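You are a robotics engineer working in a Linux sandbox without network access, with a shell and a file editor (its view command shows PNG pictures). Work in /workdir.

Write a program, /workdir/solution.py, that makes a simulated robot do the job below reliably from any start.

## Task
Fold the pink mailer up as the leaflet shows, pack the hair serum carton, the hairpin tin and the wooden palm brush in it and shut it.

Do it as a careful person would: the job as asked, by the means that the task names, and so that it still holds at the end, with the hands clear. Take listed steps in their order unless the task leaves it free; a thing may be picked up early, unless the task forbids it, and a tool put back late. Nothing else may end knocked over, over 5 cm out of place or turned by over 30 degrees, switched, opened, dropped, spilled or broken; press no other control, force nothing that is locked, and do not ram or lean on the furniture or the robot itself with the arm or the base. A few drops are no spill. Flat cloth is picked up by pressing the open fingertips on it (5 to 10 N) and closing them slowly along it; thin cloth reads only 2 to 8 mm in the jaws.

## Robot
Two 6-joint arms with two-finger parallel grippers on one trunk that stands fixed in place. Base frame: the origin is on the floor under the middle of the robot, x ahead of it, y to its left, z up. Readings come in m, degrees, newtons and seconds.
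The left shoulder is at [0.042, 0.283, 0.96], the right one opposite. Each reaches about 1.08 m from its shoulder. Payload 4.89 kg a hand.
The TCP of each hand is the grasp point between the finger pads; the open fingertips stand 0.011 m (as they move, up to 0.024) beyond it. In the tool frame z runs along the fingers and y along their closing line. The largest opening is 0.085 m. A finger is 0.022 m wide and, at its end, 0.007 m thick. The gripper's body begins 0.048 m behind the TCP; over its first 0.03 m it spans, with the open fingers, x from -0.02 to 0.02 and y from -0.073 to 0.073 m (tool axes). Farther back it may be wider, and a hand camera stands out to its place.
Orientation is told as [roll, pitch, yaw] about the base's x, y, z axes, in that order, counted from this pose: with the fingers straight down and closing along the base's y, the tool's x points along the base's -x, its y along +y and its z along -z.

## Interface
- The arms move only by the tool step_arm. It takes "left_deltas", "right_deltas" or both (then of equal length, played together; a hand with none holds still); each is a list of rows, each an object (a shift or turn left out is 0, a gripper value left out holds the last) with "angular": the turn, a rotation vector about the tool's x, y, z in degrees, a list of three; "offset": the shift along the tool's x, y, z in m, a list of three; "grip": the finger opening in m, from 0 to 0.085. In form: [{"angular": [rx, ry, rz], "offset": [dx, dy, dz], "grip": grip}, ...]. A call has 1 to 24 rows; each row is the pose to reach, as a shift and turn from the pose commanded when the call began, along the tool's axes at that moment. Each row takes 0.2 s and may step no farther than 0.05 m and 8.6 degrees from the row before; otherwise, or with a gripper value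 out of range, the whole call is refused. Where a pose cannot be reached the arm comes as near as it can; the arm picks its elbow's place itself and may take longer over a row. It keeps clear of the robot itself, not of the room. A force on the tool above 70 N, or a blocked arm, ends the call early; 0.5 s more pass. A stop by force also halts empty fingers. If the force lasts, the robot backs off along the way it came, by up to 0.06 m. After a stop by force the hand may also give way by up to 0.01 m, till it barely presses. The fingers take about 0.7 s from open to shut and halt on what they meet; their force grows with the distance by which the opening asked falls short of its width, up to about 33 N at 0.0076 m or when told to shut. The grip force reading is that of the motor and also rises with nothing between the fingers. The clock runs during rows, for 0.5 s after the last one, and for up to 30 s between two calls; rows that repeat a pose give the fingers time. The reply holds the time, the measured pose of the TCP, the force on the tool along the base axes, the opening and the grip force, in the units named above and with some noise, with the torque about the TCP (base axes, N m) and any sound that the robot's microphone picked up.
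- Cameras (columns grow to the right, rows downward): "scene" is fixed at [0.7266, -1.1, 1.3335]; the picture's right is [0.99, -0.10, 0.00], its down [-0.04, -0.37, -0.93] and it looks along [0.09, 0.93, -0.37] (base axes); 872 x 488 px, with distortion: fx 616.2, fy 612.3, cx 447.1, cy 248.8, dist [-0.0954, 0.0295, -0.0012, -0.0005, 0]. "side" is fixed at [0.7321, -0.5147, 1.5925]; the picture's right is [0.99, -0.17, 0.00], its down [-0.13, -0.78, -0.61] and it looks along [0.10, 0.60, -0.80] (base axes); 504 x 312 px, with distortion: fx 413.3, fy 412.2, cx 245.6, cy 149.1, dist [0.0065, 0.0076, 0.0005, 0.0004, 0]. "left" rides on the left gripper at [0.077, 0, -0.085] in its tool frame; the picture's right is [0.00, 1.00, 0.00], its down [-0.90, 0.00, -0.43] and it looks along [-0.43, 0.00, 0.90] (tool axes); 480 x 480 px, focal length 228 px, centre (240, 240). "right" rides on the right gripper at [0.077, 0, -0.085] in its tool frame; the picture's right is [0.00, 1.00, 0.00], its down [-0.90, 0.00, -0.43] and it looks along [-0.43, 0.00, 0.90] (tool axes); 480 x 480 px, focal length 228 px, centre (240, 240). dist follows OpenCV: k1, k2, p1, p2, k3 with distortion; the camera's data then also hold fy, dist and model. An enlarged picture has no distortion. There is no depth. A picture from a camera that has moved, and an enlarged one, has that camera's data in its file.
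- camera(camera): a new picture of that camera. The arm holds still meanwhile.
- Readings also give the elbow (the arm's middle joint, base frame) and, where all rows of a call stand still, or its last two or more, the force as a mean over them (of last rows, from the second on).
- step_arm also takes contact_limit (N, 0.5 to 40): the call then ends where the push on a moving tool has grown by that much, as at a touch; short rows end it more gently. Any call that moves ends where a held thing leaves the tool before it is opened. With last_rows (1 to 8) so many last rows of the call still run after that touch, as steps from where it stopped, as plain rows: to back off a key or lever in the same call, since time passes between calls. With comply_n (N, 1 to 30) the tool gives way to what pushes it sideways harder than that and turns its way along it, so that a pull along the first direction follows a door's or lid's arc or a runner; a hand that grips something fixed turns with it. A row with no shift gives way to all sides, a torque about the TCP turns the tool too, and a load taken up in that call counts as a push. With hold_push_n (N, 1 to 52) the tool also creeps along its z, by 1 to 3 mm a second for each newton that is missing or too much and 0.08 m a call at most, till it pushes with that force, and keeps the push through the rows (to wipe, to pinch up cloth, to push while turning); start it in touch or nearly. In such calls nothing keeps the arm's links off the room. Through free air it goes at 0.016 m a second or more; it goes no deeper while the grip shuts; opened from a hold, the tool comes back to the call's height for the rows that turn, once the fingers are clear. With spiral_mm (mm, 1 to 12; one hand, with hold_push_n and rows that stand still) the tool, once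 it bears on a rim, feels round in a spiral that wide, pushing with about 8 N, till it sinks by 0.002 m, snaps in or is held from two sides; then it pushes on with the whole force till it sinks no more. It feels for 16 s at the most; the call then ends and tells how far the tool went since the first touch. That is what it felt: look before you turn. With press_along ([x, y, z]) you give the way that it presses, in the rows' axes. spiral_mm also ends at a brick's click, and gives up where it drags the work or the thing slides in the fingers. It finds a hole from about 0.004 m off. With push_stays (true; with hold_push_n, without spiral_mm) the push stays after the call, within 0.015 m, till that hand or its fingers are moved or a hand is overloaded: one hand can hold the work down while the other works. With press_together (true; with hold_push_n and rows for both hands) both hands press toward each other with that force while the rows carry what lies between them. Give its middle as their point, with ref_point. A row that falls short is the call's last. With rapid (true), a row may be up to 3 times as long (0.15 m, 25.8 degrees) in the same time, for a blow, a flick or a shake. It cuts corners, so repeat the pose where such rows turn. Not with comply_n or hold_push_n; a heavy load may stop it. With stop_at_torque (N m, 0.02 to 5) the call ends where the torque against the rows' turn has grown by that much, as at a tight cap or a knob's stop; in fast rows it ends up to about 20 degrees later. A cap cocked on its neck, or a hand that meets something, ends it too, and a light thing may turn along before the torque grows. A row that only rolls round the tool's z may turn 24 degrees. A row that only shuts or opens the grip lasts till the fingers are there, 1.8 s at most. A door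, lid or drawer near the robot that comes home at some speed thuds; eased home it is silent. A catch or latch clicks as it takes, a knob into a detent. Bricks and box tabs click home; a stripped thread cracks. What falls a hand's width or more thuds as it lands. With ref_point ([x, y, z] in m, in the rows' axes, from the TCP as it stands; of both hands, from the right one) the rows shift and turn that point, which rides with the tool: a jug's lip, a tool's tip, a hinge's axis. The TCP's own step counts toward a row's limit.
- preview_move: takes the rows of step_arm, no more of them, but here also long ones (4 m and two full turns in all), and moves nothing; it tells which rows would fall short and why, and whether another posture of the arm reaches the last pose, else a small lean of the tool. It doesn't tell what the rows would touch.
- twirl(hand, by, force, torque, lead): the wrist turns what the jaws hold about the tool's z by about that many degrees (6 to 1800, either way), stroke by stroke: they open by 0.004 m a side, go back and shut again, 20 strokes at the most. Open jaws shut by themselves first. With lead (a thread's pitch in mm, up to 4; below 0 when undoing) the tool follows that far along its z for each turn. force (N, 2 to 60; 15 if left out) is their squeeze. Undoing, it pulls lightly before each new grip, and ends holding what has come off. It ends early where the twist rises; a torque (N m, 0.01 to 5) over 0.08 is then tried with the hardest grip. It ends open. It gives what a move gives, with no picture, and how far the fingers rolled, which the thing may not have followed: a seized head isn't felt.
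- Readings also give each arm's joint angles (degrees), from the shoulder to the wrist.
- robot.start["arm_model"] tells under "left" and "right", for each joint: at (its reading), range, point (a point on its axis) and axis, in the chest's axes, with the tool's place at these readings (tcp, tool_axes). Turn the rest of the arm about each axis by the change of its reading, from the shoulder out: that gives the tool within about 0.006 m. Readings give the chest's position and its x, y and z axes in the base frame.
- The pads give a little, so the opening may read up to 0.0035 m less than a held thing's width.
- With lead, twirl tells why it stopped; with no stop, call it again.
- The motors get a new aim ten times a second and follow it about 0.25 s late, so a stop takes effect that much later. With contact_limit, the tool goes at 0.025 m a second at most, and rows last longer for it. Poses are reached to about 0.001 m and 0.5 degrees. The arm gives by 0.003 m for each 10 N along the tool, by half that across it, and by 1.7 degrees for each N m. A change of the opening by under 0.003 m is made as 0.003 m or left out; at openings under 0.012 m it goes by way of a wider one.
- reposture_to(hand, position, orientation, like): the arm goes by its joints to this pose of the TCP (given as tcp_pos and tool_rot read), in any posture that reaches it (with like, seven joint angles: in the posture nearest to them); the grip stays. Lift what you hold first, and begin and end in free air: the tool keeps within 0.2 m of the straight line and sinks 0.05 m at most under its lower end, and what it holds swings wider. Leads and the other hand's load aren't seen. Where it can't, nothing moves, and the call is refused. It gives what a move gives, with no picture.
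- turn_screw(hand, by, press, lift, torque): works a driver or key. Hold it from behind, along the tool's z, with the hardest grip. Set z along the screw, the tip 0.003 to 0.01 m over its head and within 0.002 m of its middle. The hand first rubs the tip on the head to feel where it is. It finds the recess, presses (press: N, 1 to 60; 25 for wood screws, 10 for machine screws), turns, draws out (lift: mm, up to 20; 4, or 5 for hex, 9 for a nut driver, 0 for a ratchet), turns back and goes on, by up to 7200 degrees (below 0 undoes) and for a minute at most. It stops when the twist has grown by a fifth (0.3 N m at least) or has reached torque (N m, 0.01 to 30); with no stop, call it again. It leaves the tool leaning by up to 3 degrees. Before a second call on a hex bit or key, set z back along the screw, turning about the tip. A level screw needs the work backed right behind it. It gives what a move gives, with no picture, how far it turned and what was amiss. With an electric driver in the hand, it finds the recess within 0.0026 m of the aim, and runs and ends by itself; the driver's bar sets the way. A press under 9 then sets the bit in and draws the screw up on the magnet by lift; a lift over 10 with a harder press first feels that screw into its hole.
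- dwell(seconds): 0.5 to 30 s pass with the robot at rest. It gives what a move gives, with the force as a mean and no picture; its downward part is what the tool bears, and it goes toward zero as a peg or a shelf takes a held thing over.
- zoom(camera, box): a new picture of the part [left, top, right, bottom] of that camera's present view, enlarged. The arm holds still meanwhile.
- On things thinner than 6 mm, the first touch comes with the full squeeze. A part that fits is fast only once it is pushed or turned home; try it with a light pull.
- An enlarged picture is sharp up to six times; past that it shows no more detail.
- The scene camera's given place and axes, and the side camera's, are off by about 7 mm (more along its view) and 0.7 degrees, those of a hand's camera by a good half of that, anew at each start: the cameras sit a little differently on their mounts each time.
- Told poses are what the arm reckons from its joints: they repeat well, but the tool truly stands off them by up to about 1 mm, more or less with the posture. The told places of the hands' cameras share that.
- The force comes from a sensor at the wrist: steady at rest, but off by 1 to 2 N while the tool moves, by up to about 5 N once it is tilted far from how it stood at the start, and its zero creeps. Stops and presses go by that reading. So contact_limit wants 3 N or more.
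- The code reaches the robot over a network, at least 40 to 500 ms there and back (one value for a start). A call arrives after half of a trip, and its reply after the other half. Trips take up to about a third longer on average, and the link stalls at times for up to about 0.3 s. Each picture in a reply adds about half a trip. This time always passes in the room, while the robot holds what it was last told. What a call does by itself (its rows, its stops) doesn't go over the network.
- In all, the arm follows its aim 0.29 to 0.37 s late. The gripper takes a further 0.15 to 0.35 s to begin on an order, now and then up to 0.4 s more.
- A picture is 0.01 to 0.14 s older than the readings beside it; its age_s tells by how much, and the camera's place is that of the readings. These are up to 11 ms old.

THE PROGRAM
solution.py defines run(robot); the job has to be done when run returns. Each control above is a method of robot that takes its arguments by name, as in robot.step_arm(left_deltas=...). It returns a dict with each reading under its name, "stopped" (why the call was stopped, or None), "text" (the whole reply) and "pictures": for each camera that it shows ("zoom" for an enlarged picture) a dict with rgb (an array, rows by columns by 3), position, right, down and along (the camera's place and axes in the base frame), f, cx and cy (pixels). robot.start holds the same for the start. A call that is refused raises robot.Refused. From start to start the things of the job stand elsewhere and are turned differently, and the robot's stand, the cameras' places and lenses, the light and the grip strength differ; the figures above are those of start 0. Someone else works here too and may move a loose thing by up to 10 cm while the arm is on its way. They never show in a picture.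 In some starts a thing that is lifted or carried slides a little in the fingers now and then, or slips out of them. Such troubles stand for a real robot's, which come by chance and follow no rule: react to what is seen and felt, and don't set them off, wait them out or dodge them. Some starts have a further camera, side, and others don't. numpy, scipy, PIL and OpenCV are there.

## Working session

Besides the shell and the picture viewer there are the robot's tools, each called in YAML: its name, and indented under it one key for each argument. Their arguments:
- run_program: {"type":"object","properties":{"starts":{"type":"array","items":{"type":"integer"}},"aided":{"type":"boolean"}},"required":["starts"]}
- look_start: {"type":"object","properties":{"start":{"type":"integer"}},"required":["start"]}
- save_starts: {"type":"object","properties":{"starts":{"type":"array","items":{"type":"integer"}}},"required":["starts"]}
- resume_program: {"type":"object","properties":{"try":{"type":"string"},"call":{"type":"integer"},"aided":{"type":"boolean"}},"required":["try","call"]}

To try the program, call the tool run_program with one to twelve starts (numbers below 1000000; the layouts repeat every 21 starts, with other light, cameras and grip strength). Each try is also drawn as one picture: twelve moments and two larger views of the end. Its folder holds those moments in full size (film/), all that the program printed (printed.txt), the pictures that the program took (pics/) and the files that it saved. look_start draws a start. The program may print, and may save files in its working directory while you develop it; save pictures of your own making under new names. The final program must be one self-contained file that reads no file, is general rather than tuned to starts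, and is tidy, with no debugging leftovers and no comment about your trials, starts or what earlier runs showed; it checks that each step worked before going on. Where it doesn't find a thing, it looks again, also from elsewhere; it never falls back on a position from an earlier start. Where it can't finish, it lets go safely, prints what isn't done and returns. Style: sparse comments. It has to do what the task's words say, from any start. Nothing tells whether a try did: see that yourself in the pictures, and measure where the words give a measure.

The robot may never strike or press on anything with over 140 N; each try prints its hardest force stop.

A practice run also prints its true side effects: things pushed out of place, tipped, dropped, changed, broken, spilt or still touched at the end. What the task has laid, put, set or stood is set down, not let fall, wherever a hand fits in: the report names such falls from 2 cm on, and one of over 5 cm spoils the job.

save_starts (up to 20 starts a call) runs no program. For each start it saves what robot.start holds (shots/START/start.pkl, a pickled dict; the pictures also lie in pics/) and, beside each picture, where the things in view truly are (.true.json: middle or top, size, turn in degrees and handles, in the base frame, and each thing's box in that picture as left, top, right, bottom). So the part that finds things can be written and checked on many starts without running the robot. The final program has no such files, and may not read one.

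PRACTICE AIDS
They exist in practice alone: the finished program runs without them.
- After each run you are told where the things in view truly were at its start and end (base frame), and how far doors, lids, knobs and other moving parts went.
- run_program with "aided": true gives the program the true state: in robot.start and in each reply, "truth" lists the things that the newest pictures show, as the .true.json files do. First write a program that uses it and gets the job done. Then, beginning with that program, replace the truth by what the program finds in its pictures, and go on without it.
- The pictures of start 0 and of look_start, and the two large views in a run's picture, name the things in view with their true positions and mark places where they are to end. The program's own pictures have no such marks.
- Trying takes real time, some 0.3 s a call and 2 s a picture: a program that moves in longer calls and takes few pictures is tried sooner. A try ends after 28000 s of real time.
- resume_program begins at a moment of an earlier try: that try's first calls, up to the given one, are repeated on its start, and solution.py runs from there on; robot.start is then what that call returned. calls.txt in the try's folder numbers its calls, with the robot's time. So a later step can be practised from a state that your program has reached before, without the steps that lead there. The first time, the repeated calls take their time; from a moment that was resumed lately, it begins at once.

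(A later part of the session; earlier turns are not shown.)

```bash
cd /workdir && cat src/b_vision.py
```

```text
# ---- The mailer's shape. On the flat blank u runs from the front wall toward the lid, v to the left.

def oblong(u0, u1, v0, v1):
    return [(u0, v0), (u1, v0), (u1, v1), (u0, v1)]


class Panel:
    """A convex piece of the blank; its first corner lies on the crease that joins it to its parent."""

    def __init__(self, parent, outward, outline):
        self.parent = parent
        self.corners = np.column_stack([outline, np.zeros(len(outline))])
        self.axis = np.cross([*outward, 0], Z)
        sides = np.roll(self.corners, -1, 0) - self.corners
        lengths = np.linalg.norm(sides, axis=1)
        self.normals = np.cross(sides, Z) / lengths[:, None] * np.sign(np.cross(sides[0], sides[1])[2])
        self.offsets = (self.normals * self.corners).sum(1)
        spots = [(i, d / n) for i, n in enumerate(lengths) for d in np.arange(0.004, n - 0.003, 0.005)]
        self.rim = np.array([self.corners[i] + k * sides[i] for i, k in spots])
        self.out = self.normals[[i for i, _ in spots]]
        self.crease = np.zeros(len(spots), bool)

    def holds(self, points):
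        return (points @ self.normals.T < self.offsets).all(-1)


def blank():
    tuck = [(0.2205, 0.082), (0.265, 0.082), (0.2775, 0.0768), (0.2825, 0.064)]
    ear = np.array([(0.054, 0.095), (0.117, 0.095), (0.117, 0.118), (0.102, 0.1415), (0.054, 0.1415)])
    wing = [(0.122, 0.087), (0.214, 0.087), (0.19, 0.146), (0.166, 0.146), (0.145, 0.133), (0.128, 0.111)]
    inner = [(-0.0487, 0.174), (0.0487, 0.174), (0.0455, 0.24), (-0.0455, 0.24)]
    panels = {'base': Panel(None, (1, 0), oblong(-0.0515, 0.0515, -0.098, 0.098)),
              'front': Panel('base', (-1, 0), oblong(-0.0515, -0.12, -0.095, 0.095)),
              'back': Panel('base', (1, 0), oblong(0.0515, 0.121, -0.095, 0.095)),
              'lid': Panel('back', (1, 0), oblong(0.121, 0.2205, -0.087, 0.087)),
              'tuck': Panel('lid', (1, 0), tuck + [(u, -v) for u, v in tuck[::-1]])}
    for side, s in SIDE.items():
        for name, parent, outline in (('front ear', 'front', ear * (-1, 1)), ('back ear', 'back', ear),
                                      ('wing', 'lid', wing),
                                      ('outer', 'base', oblong(-0.0525, 0.0525, 0.098, 0.167)),
                                      ('top', side + ' outer', oblong(-0.0525, 0.0525, 0.167, 0.174)),
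                                      ('inner', side + ' top', inner)):
            panels[f'{side} {name}'] = Panel(parent, (0, s), np.array(outline) * (1, s))
    for panel in panels.values():
        if panel.parent:
            for a, b in ((panel, panels[panel.parent]), (panels[panel.parent], panel)):
                a.crease |= b.holds(a.rim + 0.001 * a.out)
    return panels


PANELS = blank()
FLAT = {name: 0.0 for name in PANELS if name != 'base'}


def placed(box):
    """Turn and shift of each panel into the base frame; box holds x, y, yaw and each crease's angle."""
    places = {'base': (rot(Z, box['yaw']), np.array([box['x'], box['y'], TABLE + CARD / 2]))}
    for name, panel in PANELS.items():
        if panel.parent:
            R, t = places[panel.parent]
            Q = rot(panel.axis, box[name])
            places[name] = (R @ Q, t + R @ (panel.corners[0] - Q @ panel.corners[0]))
    return places


def mailer_shape(box):
    return [PANELS[name].corners @ R.T + t for name, (R, t) in placed(box).items()]


def first_hit(places, eye, points):
    """How far along the rays from eye to points (1 at the points) the card is first met."""
    nearest = np.full(len(points), np.inf)
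    for name, (R, t) in places.items():
        start, rays = (eye - t) @ R, (points - eye) @ R
        k = -start[2] / np.where(np.abs(rays[:, 2]) < 1e-9, 1e-9, rays[:, 2])
        hit = (k > 0) & PANELS[name].holds(start + k[:, None] * rays)
        nearest[hit] = np.minimum(nearest[hit], k[hit])
    return nearest


# ---- Seeing.

def sample(image, pixels):
    return map_coordinates(image, [pixels[..., 1] - 0.5, pixels[..., 0] - 0.5], order=1, cval=np.nan)


def ramp(value, low, high):
    return np.clip((value - low) / (high - low), 0, 1)


def disc(size):
    return cv2.getStructuringElement(cv2.MORPH_ELLIPSE, (size, size))


class View:
    """A hand camera's picture. error is the camera's shift and turn on its mount, tint its colour cast."""

    def __init__(self, picture, camera, error, tint):
        self.camera = camera
        self.f, self.centre = picture['f'], np.array([picture['cx'], picture['cy']])
        self.told = np.array(picture['position']), np.array([picture[k] for k in ('right', 'down', 'along')]).T
        self.correct(error)
        self.rgb = cv2.GaussianBlur(picture['rgb'].astype(np.float32), (0, 0), 0.8)
        self.balance(tint)

    def correct(self, error):
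        position, axes = self.told
        self.eye, self.axes = position + axes @ error[:3], axes @ cv2.Rodrigues(error[3:])[0]

    def balance(self, tint):
        r, g, b = np.log(self.rgb + 10).transpose(2, 0, 1)
        red, blue, light = r - g - tint[0], b - g - tint[1], self.rgb.max(2)
        self.red, self.blue, self.light = red, blue, light
        self.pink = 2 * ramp(red + 0.6 * blue, -0.05, 0.33) * ramp(blue, -0.4, -0.25) - 1
        pink = ramp(self.pink, 0, 0.5)
        teal = ramp(-red, 0.15, 0.3) * ramp(-blue, -0.18, -0.1)
        yellow = ramp(-blue - red, 0.22, 0.32) * ramp(-blue, 0.36, 0.44) * ramp(red, -0.05, 0.02)
        spots = cv2.morphologyEx(r, cv2.MORPH_BLACKHAT, disc(11))
        bristles = cv2.morphologyEx(ramp(spots, 0.2, 0.35), cv2.MORPH_CLOSE, disc(21))
        bristles *= ramp(cv2.blur(red, (15, 15)), 0.06, 0.12) * ramp(-cv2.blur(blue, (15, 15)), 0.08, 0.15)
        brown = np.maximum(ramp(red, 0.17, 0.25) * ramp(-blue, 0.22, 0.32), bristles)
        brown *= 1 - cv2.morphologyEx(yellow, cv2.MORPH_CLOSE, disc(15)) * ramp(-red, -0.28, -0.2)
        wood = ramp(-blue, 0.12, 0.2) * ramp(-self.pink, 0, 0.5)
        rest = np.maximum(np.maximum(wood, pink), 0.2 * (light > 70))
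        self.evidence = {name: colour - (1 - colour) * rest
                         for name, colour in (('mailer', pink), ('carton', teal), ('tin', yellow), ('brush', brown))}

    def project(self, points):
        q = (points - self.eye) @ self.axes
        return self.centre + self.f * q[..., :2] / np.maximum(q[..., 2:], 0.01)

    def cover(self, polygons):
        mask = np.zeros(self.light.shape, np.uint8)
        for polygon in polygons:
            cv2.fillConvexPoly(mask, cv2.convexHull(np.int32(8 * self.project(polygon) - 4)), 1, shift=3)
        return mask


def overlap(views, thing, polygons):
    """Pixels that speak for the thing, less those that speak against it, within its outline."""
    total = 0.0
    for view in views:
        mask = view.cover(polygons)
        total += cv2.mean(view.evidence[thing], mask)[0] * cv2.countNonZero(mask)
    return total


def climb(score, state, steps, rounds=3):
    """Pattern search over the entries of state that steps names; the steps halve in each round."""
    best = score(state)
    for scale in 0.5 ** np.arange(rounds):
        for _ in range(12):
            before = best
            for key, step in steps.items():
                for sign in (1, -1):
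                    trial = {**state, key: state[key] + sign * scale * step}
                    value = score(trial)
                    if value > best:
                        state, best = trial, value
                        break
            if best == before:
                break
    return state


def edges(view, box):
    """Points of the card's outline where this view should show pink meeting something else."""
    places, parts = placed(box), []
    for index, (name, panel) in enumerate(PANELS.items()):
        R, t = places[name]
        rays = panel.rim - (view.eye - t) @ R
        rays /= np.linalg.norm(rays, axis=1, keepdims=True)
        along = np.cross(Z, panel.out)
        across = np.cross(along, rays)
        across *= np.sign((across * panel.out).sum(1, keepdims=True)) / np.linalg.norm(across, axis=1, keepdims=True)
        rim = panel.rim + CARD / 2 * np.where(panel.crease[:, None], across, -np.sign(rays[:, 2:]) * Z)
        cut = ~panel.crease & ((rays * panel.out).sum(1) < -0.6)
        part = (np.full(len(rim), index), rim, rim @ R.T + t, across @ R.T, along @ R.T, cut)
        parts.append([column[np.abs(rays[:, 2]) > 0.15] for column in part])
    index, local, points, outward, tangent, cut = map(np.concatenate, zip(*parts))
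    distance = np.linalg.norm(points - view.eye, axis=1)
    beyond = first_hit(places, view.eye, points + 0.005 * outward)
    pixels = view.project(points)
    keep = ((first_hit(places, view.eye, points) > 1 - 0.002 / distance)
            & (np.isinf(beyond) | cut & (beyond > 1 + 0.01 / distance))
            & ((pixels > 3) & (pixels < np.array(view.light.shape[::-1]) - 3)).all(1))
    points, pixels = points[keep], pixels[keep]
    normal = (view.project(points + 0.001 * tangent[keep]) - pixels) @ [[0, 1], [-1, 0]]
    normal /= np.linalg.norm(normal, axis=1, keepdims=True)
    normal *= 1000 * (normal * (view.project(points + 0.001 * outward[keep]) - pixels)).sum(1, keepdims=True)
    return {'index': index[keep], 'local': local[keep], 'pixels': pixels, 'normal': normal}


def match(view, edge, span):
    """Distance along each edge's normal to the nearest place where the pink ends; nan where there is none."""
    steps = np.arange(-span - 0.002, span + 0.0021, 0.0004)
    profile = sample(view.pink, edge['pixels'][:, None] + edge['normal'][:, None] * steps[:, None])
    here, after = profile[:, 5:-5], profile[:, 6:-4]
    ends = (here > 0) & (after <= 0) & (profile[:, :-10] > 0.4) & (np.minimum(profile[:, 8:-2], profile[:, 10:]) < -0.2)
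    found = np.where(ends, steps[5:-5] + 0.0004 * here / np.maximum(here - after, 1e-6), np.inf)
    best = found[np.arange(len(found)), np.abs(found).argmin(1)]
    return np.where(np.isfinite(best), best, np.nan)


def fit(views, box, slack, errors=None):
    """Moves the entries of box that slack names (with how far each may be off) onto the pictures' edges.
    With errors, a dict by camera, the cameras' mounting errors are fitted too."""
    keys, cameras = list(slack), list(errors or ())
    sigma = np.array([slack[k] for k in keys] + ([0.004] * 3 + [0.008] * 3) * len(cameras))
    prior = np.concatenate([[box[k] for k in keys], np.zeros(6 * len(cameras))])

    def unpack(z):
        values = prior + sigma * z
        for camera, error in zip(cameras, values[len(keys):].reshape(-1, 6)):
            errors[camera] = error
            for view in views:
                if view.camera == camera:
                    view.correct(error)
        return {**box, **dict(zip(keys, values))}

    def misses(z):
        R, t = map(np.array, zip(*placed(unpack(z)).values()))
        out = []
        for view, edge, shift in pairs:
            pixels = view.project((R[edge['index']] @ edge['local'][..., None])[..., 0] + t[edge['index']])
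            out.append(((pixels - edge['pixels']) * edge['normal']).sum(1) / (edge['normal'] ** 2).sum(1) - shift)
        return np.concatenate(out)

    z = np.zeros(len(sigma))
    for span in (0.012, 0.008, 0.005, 0.003, 0.002):
        now, pairs = unpack(z), []
        for view in views:
            edge = edges(view, now)
            shift = match(view, edge, span)
            found = ~np.isnan(shift)
            pairs.append((view, {k: v[found] for k, v in edge.items()}, shift[found]))
        miss = misses(z)
        J = np.column_stack([(misses(z + 1e-3 * d) - miss) / 1e-3 for d in np.eye(len(z))])
        step = np.zeros(len(z))
        for _ in range(6):
            weight = 0.003 ** -2 / (1 + ((miss + J @ step) / (span / 3)) ** 2)
            step = -np.linalg.solve(J.T * weight @ J + np.eye(len(z)), J.T * weight @ miss + z)
        z += step
    return unpack(z)


def agreement(views, box, span=0.0025):
    """Of the outline's points that aren't hidden, the shares that the pictures bear out and that they deny."""
    good = bad = 0
    for view in views:
        edge = edges(view, box)
        found = ~np.isnan(match(view, edge, span))
        inside = sample(view.evidence['mailer'], edge['pixels'] - 0.004 * edge['normal'])
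        good += found.sum()
        bad += (~found & (np.abs(inside) > 0.5)).sum()
    return good / (good + bad + 10), bad / (good + bad + 10)


def refind(views, box, loose):
    """The mailer's place and its loose creases, starting from what was expected."""
    steps = {'x': 0.008, 'y': 0.008, 'yaw': 4, **{name: 12 for name in loose}}

    def score(state):
        strayed = sum(abs(state[k] - box[k]) / steps[k] for k in steps)
        overbent = sum(max(0, -70 - state[k], state[k] - (95 if k == 'lid' else 140)) for k in loose)
        return overlap(views, 'mailer', mailer_shape(state)) - 20 * strayed - 1000 * overbent

    return fit(views, climb(score, box, steps), {'x': 0.005, 'y': 0.005, 'yaw': 2, **{name: 8 for name in loose}})


def search(views, box, loose, turns):
    """As refind, for a mailer that may lie anywhere near."""
    def score(state):
        return overlap(views, 'mailer', mailer_shape(state))

    shifts = (-0.1, -0.05, 0, 0.05, 0.1)
    starts = [max(({**box, 'x': box['x'] + dx, 'y': box['y'] + dy, 'yaw': box['yaw'] + turn}
                   for dx in shifts for dy in shifts), key=score) for turn in turns]
    starts = sorted(starts, key=score)[-4:]
    best = max((climb(score, start, {'x': 0.024, 'y': 0.024, 'yaw': 10}) for start in starts), key=score)
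    return refind(views, best, loose)


# ---- The goods.

class Good:
    """coloured: the heights between which it shows its colour; hold: the fingertips' height above its foot."""

    def __init__(self, length, width, height, corner, coloured, hold):
        self.length, self.width, self.height, self.hold = length, width, height, hold
        rim = [((length / 2 - corner[0]) * np.sign(cosd(a)) + corner[0] * cosd(a),
                (width / 2 - corner[1]) * np.sign(sind(a)) + corner[1] * sind(a)) for a in np.arange(5, 360, 10)]
        self.points = np.array([(u, v, z) for v, u in rim for z in coloured])


GOODS = {'carton': Good(0.1, 0.034, 0.018, (0, 0), (0, 0.018), 0.009),
         'tin': Good(0.071, 0.046, 0.016, (0.008, 0.008), (0.013, 0.016), 0.005),
         'brush': Good(0.087, 0.046, 0.018, (0.0435, 0.023), (0.001, 0.009), 0.0015)}


def good_shape(name, item):
    return [GOODS[name].points @ rot(Z, item['yaw']).T + [item['x'], item['y'], item['z']]]


def spot_good(view, name, foot):
    """The best place for this good on a level at height foot, and how much of it shows its colour there."""
    def score(item):
        return overlap([view], name, good_shape(name, item))

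    scale = view.f / (view.eye[2] - foot)
    glow = cv2.GaussianBlur(np.maximum(view.evidence[name], 0), (0, 0), 0.02 * scale)
    row, column = np.unravel_index(glow.argmax(), glow.shape)
    ray = view.axes @ [*(np.array([column, row]) + 0.5 - view.centre) / view.f, 1]
    x, y, _ = view.eye + ray * (foot + 0.01 - view.eye[2]) / min(ray[2], -0.1)
    starts = [{'x': x, 'y': y, 'z': foot, 'yaw': yaw} for yaw in (-60, 0, 60)]
    item = max((climb(score, start, {'x': 0.008, 'y': 0.008, 'yaw': 16}, 5) for start in starts), key=score)
    share = score(item) / max(cv2.countNonZero(view.cover(good_shape(name, item))), 200)
    return {**item, 'yaw': wrap(item['yaw'], 180)}, share
```

```bash
cd /workdir && cat src/c_arms.py
```

```text
# ---- Moving. A pose is (position, orientation, opening); an opening of None keeps the last.

def reach(opening):
    """How far the fingertips stand beyond the TCP."""
    return 0.0237 + np.sqrt(0.057 ** 2 - (opening / 2 - 0.0065) ** 2) - np.sqrt(0.057 ** 2 - 0.0065 ** 2)


def shifted(pose, by):
    return pose[0] + by, pose[1], pose[2]


def opened(pose, opening):
    return pose[0], pose[1], opening


def looking(target, lean, heading, roll, distance):
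    """The pose from which the hand's camera has the target in its view, clear of the fingers."""
    R = rot(Z, heading) @ rot(Y, -lean) @ rot(Z, roll) @ DOWN
    return target - R @ [0.077 - 0.2 * distance, 0, 0.98 * distance - 0.085], R, 0.085


def stretch(hand, pose):
    """How far the wrist has to be from the arm's mount."""
    return np.linalg.norm(pose[0] - 0.24 * pose[1][:, 2] - [0.06, 0.42 * SIDE[hand], 0.96])


class Frame:
    """The mailer's own axes (u, v, up), from the middle of its base."""

    def __init__(self, x, y, yaw):
        self.origin, self.yaw, self.axes = np.array([x, y, TABLE]), yaw, rot(Z, yaw)

    def point(self, q):
        return self.origin + self.axes @ q

    def tips(self, q, R, opening=0.0, offset=(0, 0, 0)):
        """Puts the point at offset (tool axes, from the middle of the fingertips) on q."""
        R = self.axes @ R
        return self.point(q) - R @ (np.array(offset) + reach(opening) * Z), R, opening

    def pushing(self, q, normal, R):
        """Shut fingertips over q, their leading corner on the plane through q that they push along normal."""
        return self.tips(q - normal * (0.011 * abs(R[:, 0] @ normal) + 0.007 * abs(R[:, 1] @ normal)), R)


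class Arms:
    def __init__(self, robot):
        self.robot, self.reply, self.heard = robot, robot.start, ''
        self.aim = {hand: self.pose(hand) for hand in SIDE}

    def pose(self, hand):
        R = Rotation.from_euler('xyz', self.reply[hand + '_tool_rot'], degrees=True).as_matrix() @ DOWN
        return np.array(self.reply[hand + '_tcp_pos']), R, None

    def force(self, hand):
        return np.array(self.reply[hand + '_ft_force'])

    def width(self, hand):
        return self.reply[hand + '_grip_width']

    def settle(self, hand):
        """At rest in free air the hand is where it is aimed; stops and releases let the two drift apart."""
        if np.linalg.norm(self.pose(hand)[0] - self.aim[hand][0]) > 0.001:
            self.aim[hand] = self.pose(hand)

    def dwell(self, seconds):
        self.reply = self.robot.dwell(seconds=seconds)

    def move(self, hand, *poses, step=0.04, turn=8.0, hold=0, laden=False, **options):
        """Goes through the poses; True if a contact_limit ended the move."""
        rows, last = [], self.aim[hand]
        for p, R, opening in poses:
            spin = Rotation.from_matrix(last[1].T @ R).as_rotvec()
            count = int(max(np.linalg.norm(p - last[0]) / step, np.degrees(np.linalg.norm(spin)) / turn) - 1e-6) + 1
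            rows += [(last[0] + k * (p - last[0]), last[1] @ cv2.Rodrigues(k * spin)[0], opening)
                     for k in np.arange(1, count + 1) / count]
            last = p, R
        rows += rows[-1:] * hold
        restarts = 0
        while rows:
            (p0, R0, _), borne = self.aim[hand], self.force(OTHER[hand])
            deltas = [{'offset': (R0.T @ (p - p0)).tolist(),
                       'angular': Rotation.from_matrix(R0.T @ R).as_rotvec(degrees=True).tolist(),
                       **({} if opening is None else {'grip': float(np.clip(opening, 0, 0.085))})}
                      for p, R, opening in rows[:24]]
            self.reply = self.robot.step_arm(**{hand + '_deltas': deltas}, **options)
            self.heard += ''.join(line for line in self.reply['text'].splitlines() if line.startswith('heard'))
            stop, short = self.reply['stopped'], 'out of reach' in self.reply['text']
            self.aim[hand] = self.pose(hand) if stop or short else rows[len(deltas) - 1]
            if short:
                raise Setback(f'the {hand} arm fell short')
            if not stop:
                rows = rows[24:]
            elif 'was blocked' in stop:
                raise GiveUp(f'the {hand} arm is blocked')
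            elif 'held thing left' in stop and not laden and restarts < 8:
                restarts += 1
                self.renew(OTHER[hand], borne)
                rows = rows[int(stop.split('row ')[1].split()[0]) - 1:]
                self.move(hand, rows[0], step=step, turn=turn)
            elif 'contact_limit' in options and 'held thing left' not in stop:
                return True
            else:
                raise Setback(f'the {hand} arm stopped: {stop}')
        return False

    def renew(self, hand, borne):
        """A stop makes the resting hand give way too; this takes up its push again."""
        if np.linalg.norm(self.force(hand) - borne) > 5:
            goal, self.aim[hand] = opened(self.aim[hand], None), self.pose(hand)
            self.move(hand, goal, step=0.003, hold=1)

    def press(self, hand, way, rest, force, limit):
        """Creeps along way, limit at most, till the push exceeds the reading rest by force; True if it does."""
        start, gone = self.aim[hand], 0.0
        while (missing := force - (rest - self.force(hand)) @ way) > 0 and gone < limit:
            gone += np.clip(missing / 2500, 0.002, 0.004)
            self.move(hand, shifted(start, gone * way), hold=2)
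        return missing <= 0
```

```bash
cd /workdir && sed -n 1,330p src/d_job.py
```

```text
# ---- The job.

PARKED = {'left': (np.array([0.5, 0.42, 1.02]), DOWN, None), 'right': (np.array([0.5, -0.3, 1.02]), DOWN, None)}
# (lean, heading, roll) of a hand that looks
LOOKOUTS = {'left': [(28, -105, 90), (25, -30, 30), (8, -60, 60)],
            'right': [(35, 100, -80), (38, 45, -45), (48, 70, -60)]}
ROLLED = {'left': [(25, -80, 0), (20, -25, 25), (10, -40, 110)],
          'right': [(35, 85, 0), (35, 45, -45), (35, 50, -115)]}
GRAZING = [(35, 100, -80), (68, 95, -90), (62, 55, -70)]
WIDE, CLOSE = [70, 10, 410, 350], [110, 125, 370, 385]
RAKED, ACROSS = rot(Y, -32) @ DOWN, rot(Z, 90) @ DOWN
LID_HINGE, LID = np.array([0.0515, 0, 0.071]), 0.0995
BOARD = TABLE + 0.008
# (room between the open fingers and the good, share of its length by which they are off its middle)
GRIPS = [(0.026, 0), (0.012, 0), (0.014, 0.2), (0.014, -0.2), (0.014, 0.4), (0.014, -0.4)]


def heading(angle):
    """The lid's direction, or the tuck's, at this many degrees from upright toward the front wall."""
    return np.array([-sind(angle), 0, cosd(angle)])


def sideways(s, angle, tilt):
    """Fingers pointing in from side s, closing across a flap that stands at angle."""
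    z = -s * Y * cosd(tilt) - heading(angle) * sind(tilt)
    x = heading(angle) * cosd(tilt) - s * Y * sind(tilt)
    return np.column_stack([x, np.cross(z, x), z])


def leaning(angle, lean=58):
    """Fingers pointing in and down from the right, their tips in line along heading(angle)."""
    z = Y * sind(lean) - Z * cosd(lean)
    return tool(z, heading(angle) - Y * (heading(angle) @ z) / z[1])


class Job:
    def __init__(self, robot):
        self.robot, self.arms = robot, Arms(robot)
        self.move = self.arms.move
        self.errors = {hand: np.zeros(6) for hand in SIDE}
        self.tints = {hand: np.zeros(2) for hand in SIDE}
        self.box, self.seen, self.loose = None, FLAT, set()
        self.holds = {hand: None for hand in SIDE}
        self.latched, self.packed, self.taken = set(), [], None
        self.tries = 0

    @property
    def frame(self):
        return Frame(self.box['x'], self.box['y'], self.box['yaw'])

    # Looking.

    def picture(self, hand, window=WIDE):
        self.arms.settle(hand)
        picture = self.robot.zoom(camera=hand, box=window)['pictures']['zoom']
        return View(picture, hand, self.errors[hand], self.tints[hand])

    def view(self, hand, target, lookout, distance, window=WIDE):
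        self.move(hand, looking(target, *lookout, distance), hold=1)
        return self.picture(hand, window)

    def park(self, hand):
        p, R, _ = self.arms.aim[hand]
        if np.linalg.norm(p - PARKED[hand][0]) > 0.01:
            self.move(hand, (np.array([p[0], p[1], max(p[2], 0.95)]), R, None), PARKED[hand])

    def survey(self):
        """Finds the flat blank, and uses it to learn how each hand's camera sits and tints."""
        middle = np.array([0.81, 0.18, TABLE]) + [(0, 0, 0), (0, 0.1, 0), (0, -0.1, 0)][self.tries % 3]
        self.park('right')
        views = [self.view('left', middle, lookout, 0.4) for lookout in ROLLED['left'][:2]]
        box = search(views, {**FLAT, 'x': middle[0] - 0.05, 'y': middle[1], 'yaw': 0.0}, (), range(-180, 180, 20))
        if overlap(views, 'mailer', mailer_shape(box)) < 20000:
            raise Setback('the mailer is not in view')
        F = Frame(box['x'], box['y'], wrap(box['yaw']))
        views.append(self.view('left', F.point([0.04, 0, 0]), ROLLED['left'][2], 0.34))
        views.append(self.view('left', F.point([0.05, 0.14, 0]), (15, 0, -50), 0.19))
        self.park('left')
        views += [self.view('right', F.point([0.04, 0, 0]), lookout, 0.4) for lookout in ROLLED['right']]
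        views.append(self.view('right', F.point([0, -0.14, 0]), (15, 50, 20), 0.19))
        self.box = self.calibrate(views, {**box, 'yaw': F.yaw})

    def calibrate(self, views, box):
        tints = {}
        for hand in SIDE:
            own = [view for view in views if view.camera == hand]
            card = [(view.cover(mailer_shape(box)) > 0) & (view.light > 70) for view in own]
            colours = np.concatenate([np.column_stack([v.red[k], v.blue[k]]) for v, k in zip(own, card)])
            tints[hand] = np.median(colours, axis=0) - (0.31, 0.02)
            for view in own:
                view.balance(tints[hand])
        errors = dict(self.errors)
        box = fit(views, box, {'x': 0.02, 'y': 0.02, 'yaw': 5}, errors)
        if min(agreement([view], box)[0] for view in views) < 0.6:
            raise Setback('the pictures of the blank do not agree')
        self.errors, self.tints = errors, tints
        return box

    def expect(self, creases, loose=True):
        self.box.update(creases)
        self.loose = self.loose | set(creases) if loose else self.loose - set(creases)

    def look(self, hand, lookouts=None):
        """Measures where the mailer lies and how its loose creases stand."""
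        if not self.holds[OTHER[hand]]:
            self.park(OTHER[hand])
        corners = np.concatenate(mailer_shape(self.box))
        middle = (corners.min(0) + corners.max(0)) / 2
        middle = (middle + self.frame.point([0, 0, 0.04])) / 2
        distance = 0.3 if len(self.latched) == 2 else 0.36
        loose = sorted(self.loose)
        views = [self.view(hand, middle, lookout, distance) for lookout in lookouts or LOOKOUTS[hand][:2]]
        box = refind(views, self.box, loose)
        if agreement(views, box)[0] < 0.84:
            lagging = [{**box, **{k: self.box[k] + lag * (self.seen[k] - self.box[k]) for k in loose}} for lag in (0.4, 0.8, 1)]
            box = max(box, *(refind(views, guess, loose) for guess in lagging), key=lambda b: agreement(views, b)[0])
        if agreement(views, box)[0] < 0.6:
            views += [self.view(hand, middle, LOOKOUTS[hand][i], distance + 0.06) for i in (2, 0)]
            box = max(refind(views, box, loose), search(views, self.box, loose, range(-45, 46, 15)),
                      key=lambda b: agreement(views, b)[0])
            if agreement(views, box)[0] < 0.5:
                raise Setback('the mailer does not look as it should')
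        self.box, self.seen = box, dict(box)

    def confirm(self, hand):
        """A last glance, from where the hand stands, that the mailer has not been moved."""
        if agreement([self.picture(hand)], self.box, 0.006)[1] > 0.25:
            raise Setback('the mailer has been moved')

    def check(self, crease, low, high):
        if not low <= self.box[crease] <= high:
            raise Setback(f'the {crease} fold stands at {self.box[crease]:.0f} degrees')

    # Holding and carrying the mailer.

    def grasp(self, hand, what, over, shut, above=0.075):
        self.move(hand, shifted(over, above * Z), hold=1)
        self.confirm(hand)
        self.holds[hand] = what
        if self.move(hand, over, step=0.005, contact_limit=12):
            raise Setback(f'the {hand} hand landed on the mailer')
        self.move(hand, shut, hold=4)
        if not 0.001 < self.arms.width(hand) < 0.014:
            raise Setback(f'the {hand} hand missed the {what}')

    def hold_front(self, hand, lean=25):
        if self.holds[hand] != 'front wall':
            s, F = SIDE[hand], self.frame
            R = rot(X, -lean * s) @ rot(Z, 90 * s) @ DOWN
            shut = F.tips([-0.0515, 0.05 * s, 0.04], R)
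            self.grasp(hand, 'front wall', opened(F.tips([-0.0515 - 0.055 * cosd(self.box['front']), 0.05 * s, 0.04], R), 0.05), shut)
            self.expect({'front': 90})

    def hold_side(self, hand, height=0.04):
        if self.holds[hand] != 'side':
            s, F = SIDE[hand], self.frame
            shut = F.tips([0.012, 0.095 * s, height], RAKED)
            self.move(hand, F.tips([-0.04, 0.17 * s, 0.17], RAKED, 0.05))
            self.grasp(hand, 'side', opened(shut, 0.05), shut)

    def let_go(self, hand):
        if self.holds[hand] in GOODS:
            self.put_back()
        elif self.holds[hand]:
            self.move(hand, (self.arms.pose(hand)[0], self.arms.aim[hand][1], None))
            self.move(hand, opened(self.arms.aim[hand], 0.045), hold=3)
            self.move(hand, shifted(self.arms.aim[hand], 0.1 * Z), step=0.02)
            self.holds[hand] = None

    def is_at(self, x, y, yaw, room=0.008):
        return np.hypot(self.box['x'] - x, self.box['y'] - y) < room and abs(wrap(self.box['yaw'] - yaw)) < 4

    def carry(self, hand, *stations):
        """Slides the held mailer through the stations (x, y, yaw)."""
        F = self.frame
        p, R = F.axes.T @ (self.arms.pose(hand)[0] - F.origin), F.axes.T @ self.arms.aim[hand][1]
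        poses = [(G.point(p), G.axes @ R, None) for G in (Frame(*station) for station in stations)]
        try:
            self.move(hand, *(shifted(pose, 0.001 * Z) for pose in poses), poses[-1], step=0.015, turn=5, hold=1, laden=True)
        finally:
            at, turned, _ = self.arms.pose(hand)
            M = turned @ R.T
            yaw = np.degrees(np.arctan2(M[1, 0], M[0, 0]))
            x, y, _ = at - rot(Z, yaw) @ p
            self.box.update(x=x, y=y, yaw=yaw)

    def swing(self, goal, lean):
        """Turns the blank by its front wall, well away from the goods."""
        self.hold_front('left', lean)
        turns = np.linspace(self.box['yaw'], goal[2], 4)
        self.carry('left', *((x, 0.28, yaw) for x, yaw in zip((0.7, 0.7, 0.69), turns[:3])), goal)

    def bring(self, hand, goal, look=True):
        """Leaves the tray at goal, held by its side in this hand alone."""
        if not self.holds[hand] and not self.holds[OTHER[hand]]:
            self.park(OTHER[hand])
        self.hold_side(hand)
        self.let_go(OTHER[hand])
        if not self.is_at(*goal):
            self.park(OTHER[hand])
            self.carry(hand, goal)
        if look:
            self.look(OTHER[hand])
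        if not self.is_at(*goal, 0.015):
            raise Setback('the mailer slipped')

    # Folding the tray.

    def lift_edge(self, hand, F, edge, out, R, level, force, radius, until):
        """Starts a flap up by friction on its cut edge, then takes it again with the fingertips well below that edge."""
        def at(angle, gap, height):
            return F.pushing(edge + out * (gap - radius * (1 - cosd(angle))) + height * Z, -out, R)

        way, clear = -F.axes @ out, at(0, 0.007, 0.012)
        for more in (0, 3, 6):
            self.move(hand, clear, at(0, 0.007, level), at(0, 0.003, level), step=0.01, hold=2)
            rest = self.arms.force(hand)
            if not self.arms.press(hand, way, rest, 3, 0.011):
                break
            self.arms.press(hand, way, rest, force + more, 0.014)
            gap = (at(0, 0, level)[0] - self.arms.aim[hand][0]) @ way
            self.move(hand, *(at(t, gap * np.interp(t, [20, 55], [1, 0]), level + 0.92 * radius * sind(t))
                              for t in range(4, 49, 4)), hold=3)
            risen = (rest - self.arms.force(hand)) @ way > 2
            self.move(hand, at(0, 0.007, 0.046), step=0.01)
            if risen:
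                break
        self.move(hand, clear, *(at(t, 0, max(radius * sind(t) - 0.014, 0.003)) for t in range(10, until + 1, 5)), step=0.01)

    def feel(self, hand, pose):
        """How far the surface under the fingertips lies above where pose expects it."""
        self.move(hand, shifted(pose, 0.008 * Z), hold=1)
        self.arms.settle(hand)
        self.move(hand, shifted(pose, -0.0025 * Z), step=0.004, hold=2)
        height = self.arms.pose(hand)[0][2] - pose[0][2]
        if height > 0.0025:
            raise Setback('something is under the fingers')
        return height

    def fold_front(self):
        if 82 < self.box['front'] < 105:
            return
        F, flat = self.frame, self.box['front'] < 2
        upright = rot(Y, 0.5) @ DOWN

        def holder(s, z):
            return F.pushing(np.array([0.028, 0.02 * s, z]), -Z, rot(X, 45 * s) @ rot(Y, 12) @ DOWN)

        def wall(angle):
            along, normal = np.array([-cosd(angle), 0, sind(angle)]), np.array([sind(angle), 0, cosd(angle)])
            R = rot(X, -s * np.interp(angle, [90, 155], [0, 25])) @ rot(Y, np.interp(angle, [90, 110], [-2, -15])) @ DOWN
            return F.pushing([-0.0515, 0.04 * s, 0.0015] + 0.05 * along - 0.0015 * normal, normal, R)

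        hand = min(SIDE, key=lambda h: max(stretch(h, F.tips([-0.08, 0.04 * SIDE[h], 0], upright)),
                                           stretch(OTHER[h], holder(SIDE[h], 0))))
        s, other = SIDE[hand], OTHER[hand]
        self.park(hand)
        self.move(other, holder(s, 0.16), holder(s, 0.03), hold=1)
        self.move(hand, F.tips([-0.15, 0.1 * s, 0.14], upright), F.tips([-0.135, 0.04 * s, 0.05], upright), hold=1)
        self.confirm(other)
        self.move(other, holder(s, 0.008))
        self.move(other, holder(s, -0.018), step=0.003, hold=2)
        self.confirm(hand)
        self.expect({'front': 90, 'left front ear': -28, 'right front ear': -28})
        level = 0.0
        if flat:
            top = F.tips([-0.095, 0.04 * s, CARD], upright)
            level = self.feel(hand, top) - 0.0002
            self.move(hand, shifted(top, 0.009 * Z))
        self.lift_edge(hand, F, np.array([-0.12, 0.04 * s, 0]), -X, upright, level, 17, 0.069, 80)
        self.move(hand, *map(wall, range(90, 161, 5)), step=0.01, hold=2)
        self.arms.dwell(8 + 6 * self.tries)
        self.move(hand, *map(wall, range(160, 79, -10)), shifted(wall(75), F.axes @ [-0.03, 0.03 * s, 0.08]))
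        self.park(hand)
        self.move(other, holder(s, 0.12), step=0.02)
        self.look('left')
        self.check('front', 78, 108)

    def fold_back(self):
        """The blank is turned so that the back wall's end overhangs the table, where a finger gets under it."""
        if 78 < self.box['back'] < 105:
            return
        goal = (0.675, 0.28, -90)
        if not self.is_at(*goal):
            self.swing(goal, 0)
            self.let_go('left')
            self.look('left')
            if not self.is_at(*goal):
                raise Setback('the mailer slipped')
        F = self.frame

        def holder(z, lean):
            return F.tips([-0.03, 0, z], rot(Y, -lean) @ DOWN, 0.05, (0.011, 0, 0))

        def wall(angle):
            along, normal = np.array([cosd(angle), 0, sind(angle)]), np.array([-sind(angle), 0, cosd(angle)])
            keys = [0, 45, 90, 135]
            z = unit(lerp(angle, keys, [(-0.15, 1, 0), (-0.32, 1, 0.1), (-0.35, 1, -0.15), (-0.45, 0.5, -1)]))
            x = lerp(angle, keys, [(0, 0, -1), (0.7, 0, -0.7), (1, 0, 0), (1, 0, 0)])
            r, v = lerp(angle, keys, [(0.056, -0.074), (0.056, -0.074), (0.05, -0.074), (0.045, -0.06)])
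            return F.pushing([0.0515, v, 0.0015] + r * along - 0.0015 * normal, normal, tool(z, np.cross(z, x)))

        self.move('left', F.tips([-0.01, 0, 0.14], DOWN, 0.05), hold=1)
        self.confirm('left')
        self.move('left', holder(0.008, 0), holder(0.008, 20))
        self.move('left', holder(-0.011, 20), step=0.003, hold=2)
        self.move('right', (np.array([0.5, -0.1, 0.92]), rot(Y, -45) @ DOWN, 0.0))
        self.move('right', *(shifted(wall(0), by) for by in ([-0.09, 0, 0.06], [-0.08, 0, -0.02], [0, 0, -0.02], 0)), step=0.03)
        self.expect({'back': 86, 'left back ear': -28, 'right back ear': -28, 'lid': -37})
        self.move('right', *map(wall, range(5, 171, 5)), hold=2)
        self.arms.dwell(8 + 6 * self.tries)
        self.move('right', *map(wall, range(170, 69, -10)), shifted(wall(70), [-0.1, -0.03, 0]),
                  (np.array([0.5, -0.15, 0.95]), DOWN, None))
        self.move('left', holder(0.01, 20), holder(0.01, 5), holder(0.14, 5), step=0.02)
        self.look('left')
        self.check('back', 74, 108)

    def fold_ears(self, hand):
        s, other, goal = SIDE[hand], OTHER[hand], (0.7, 0.21, 0)
        if not self.is_at(*goal, 0.02):
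            self.let_go('right')
            self.park('right')
            self.swing(goal, 25)
            self.look('right')
            if not self.is_at(*goal, 0.02):
                raise Setback('the mailer slipped')
        if not self.holds[other]:
            self.let_go(hand)
```

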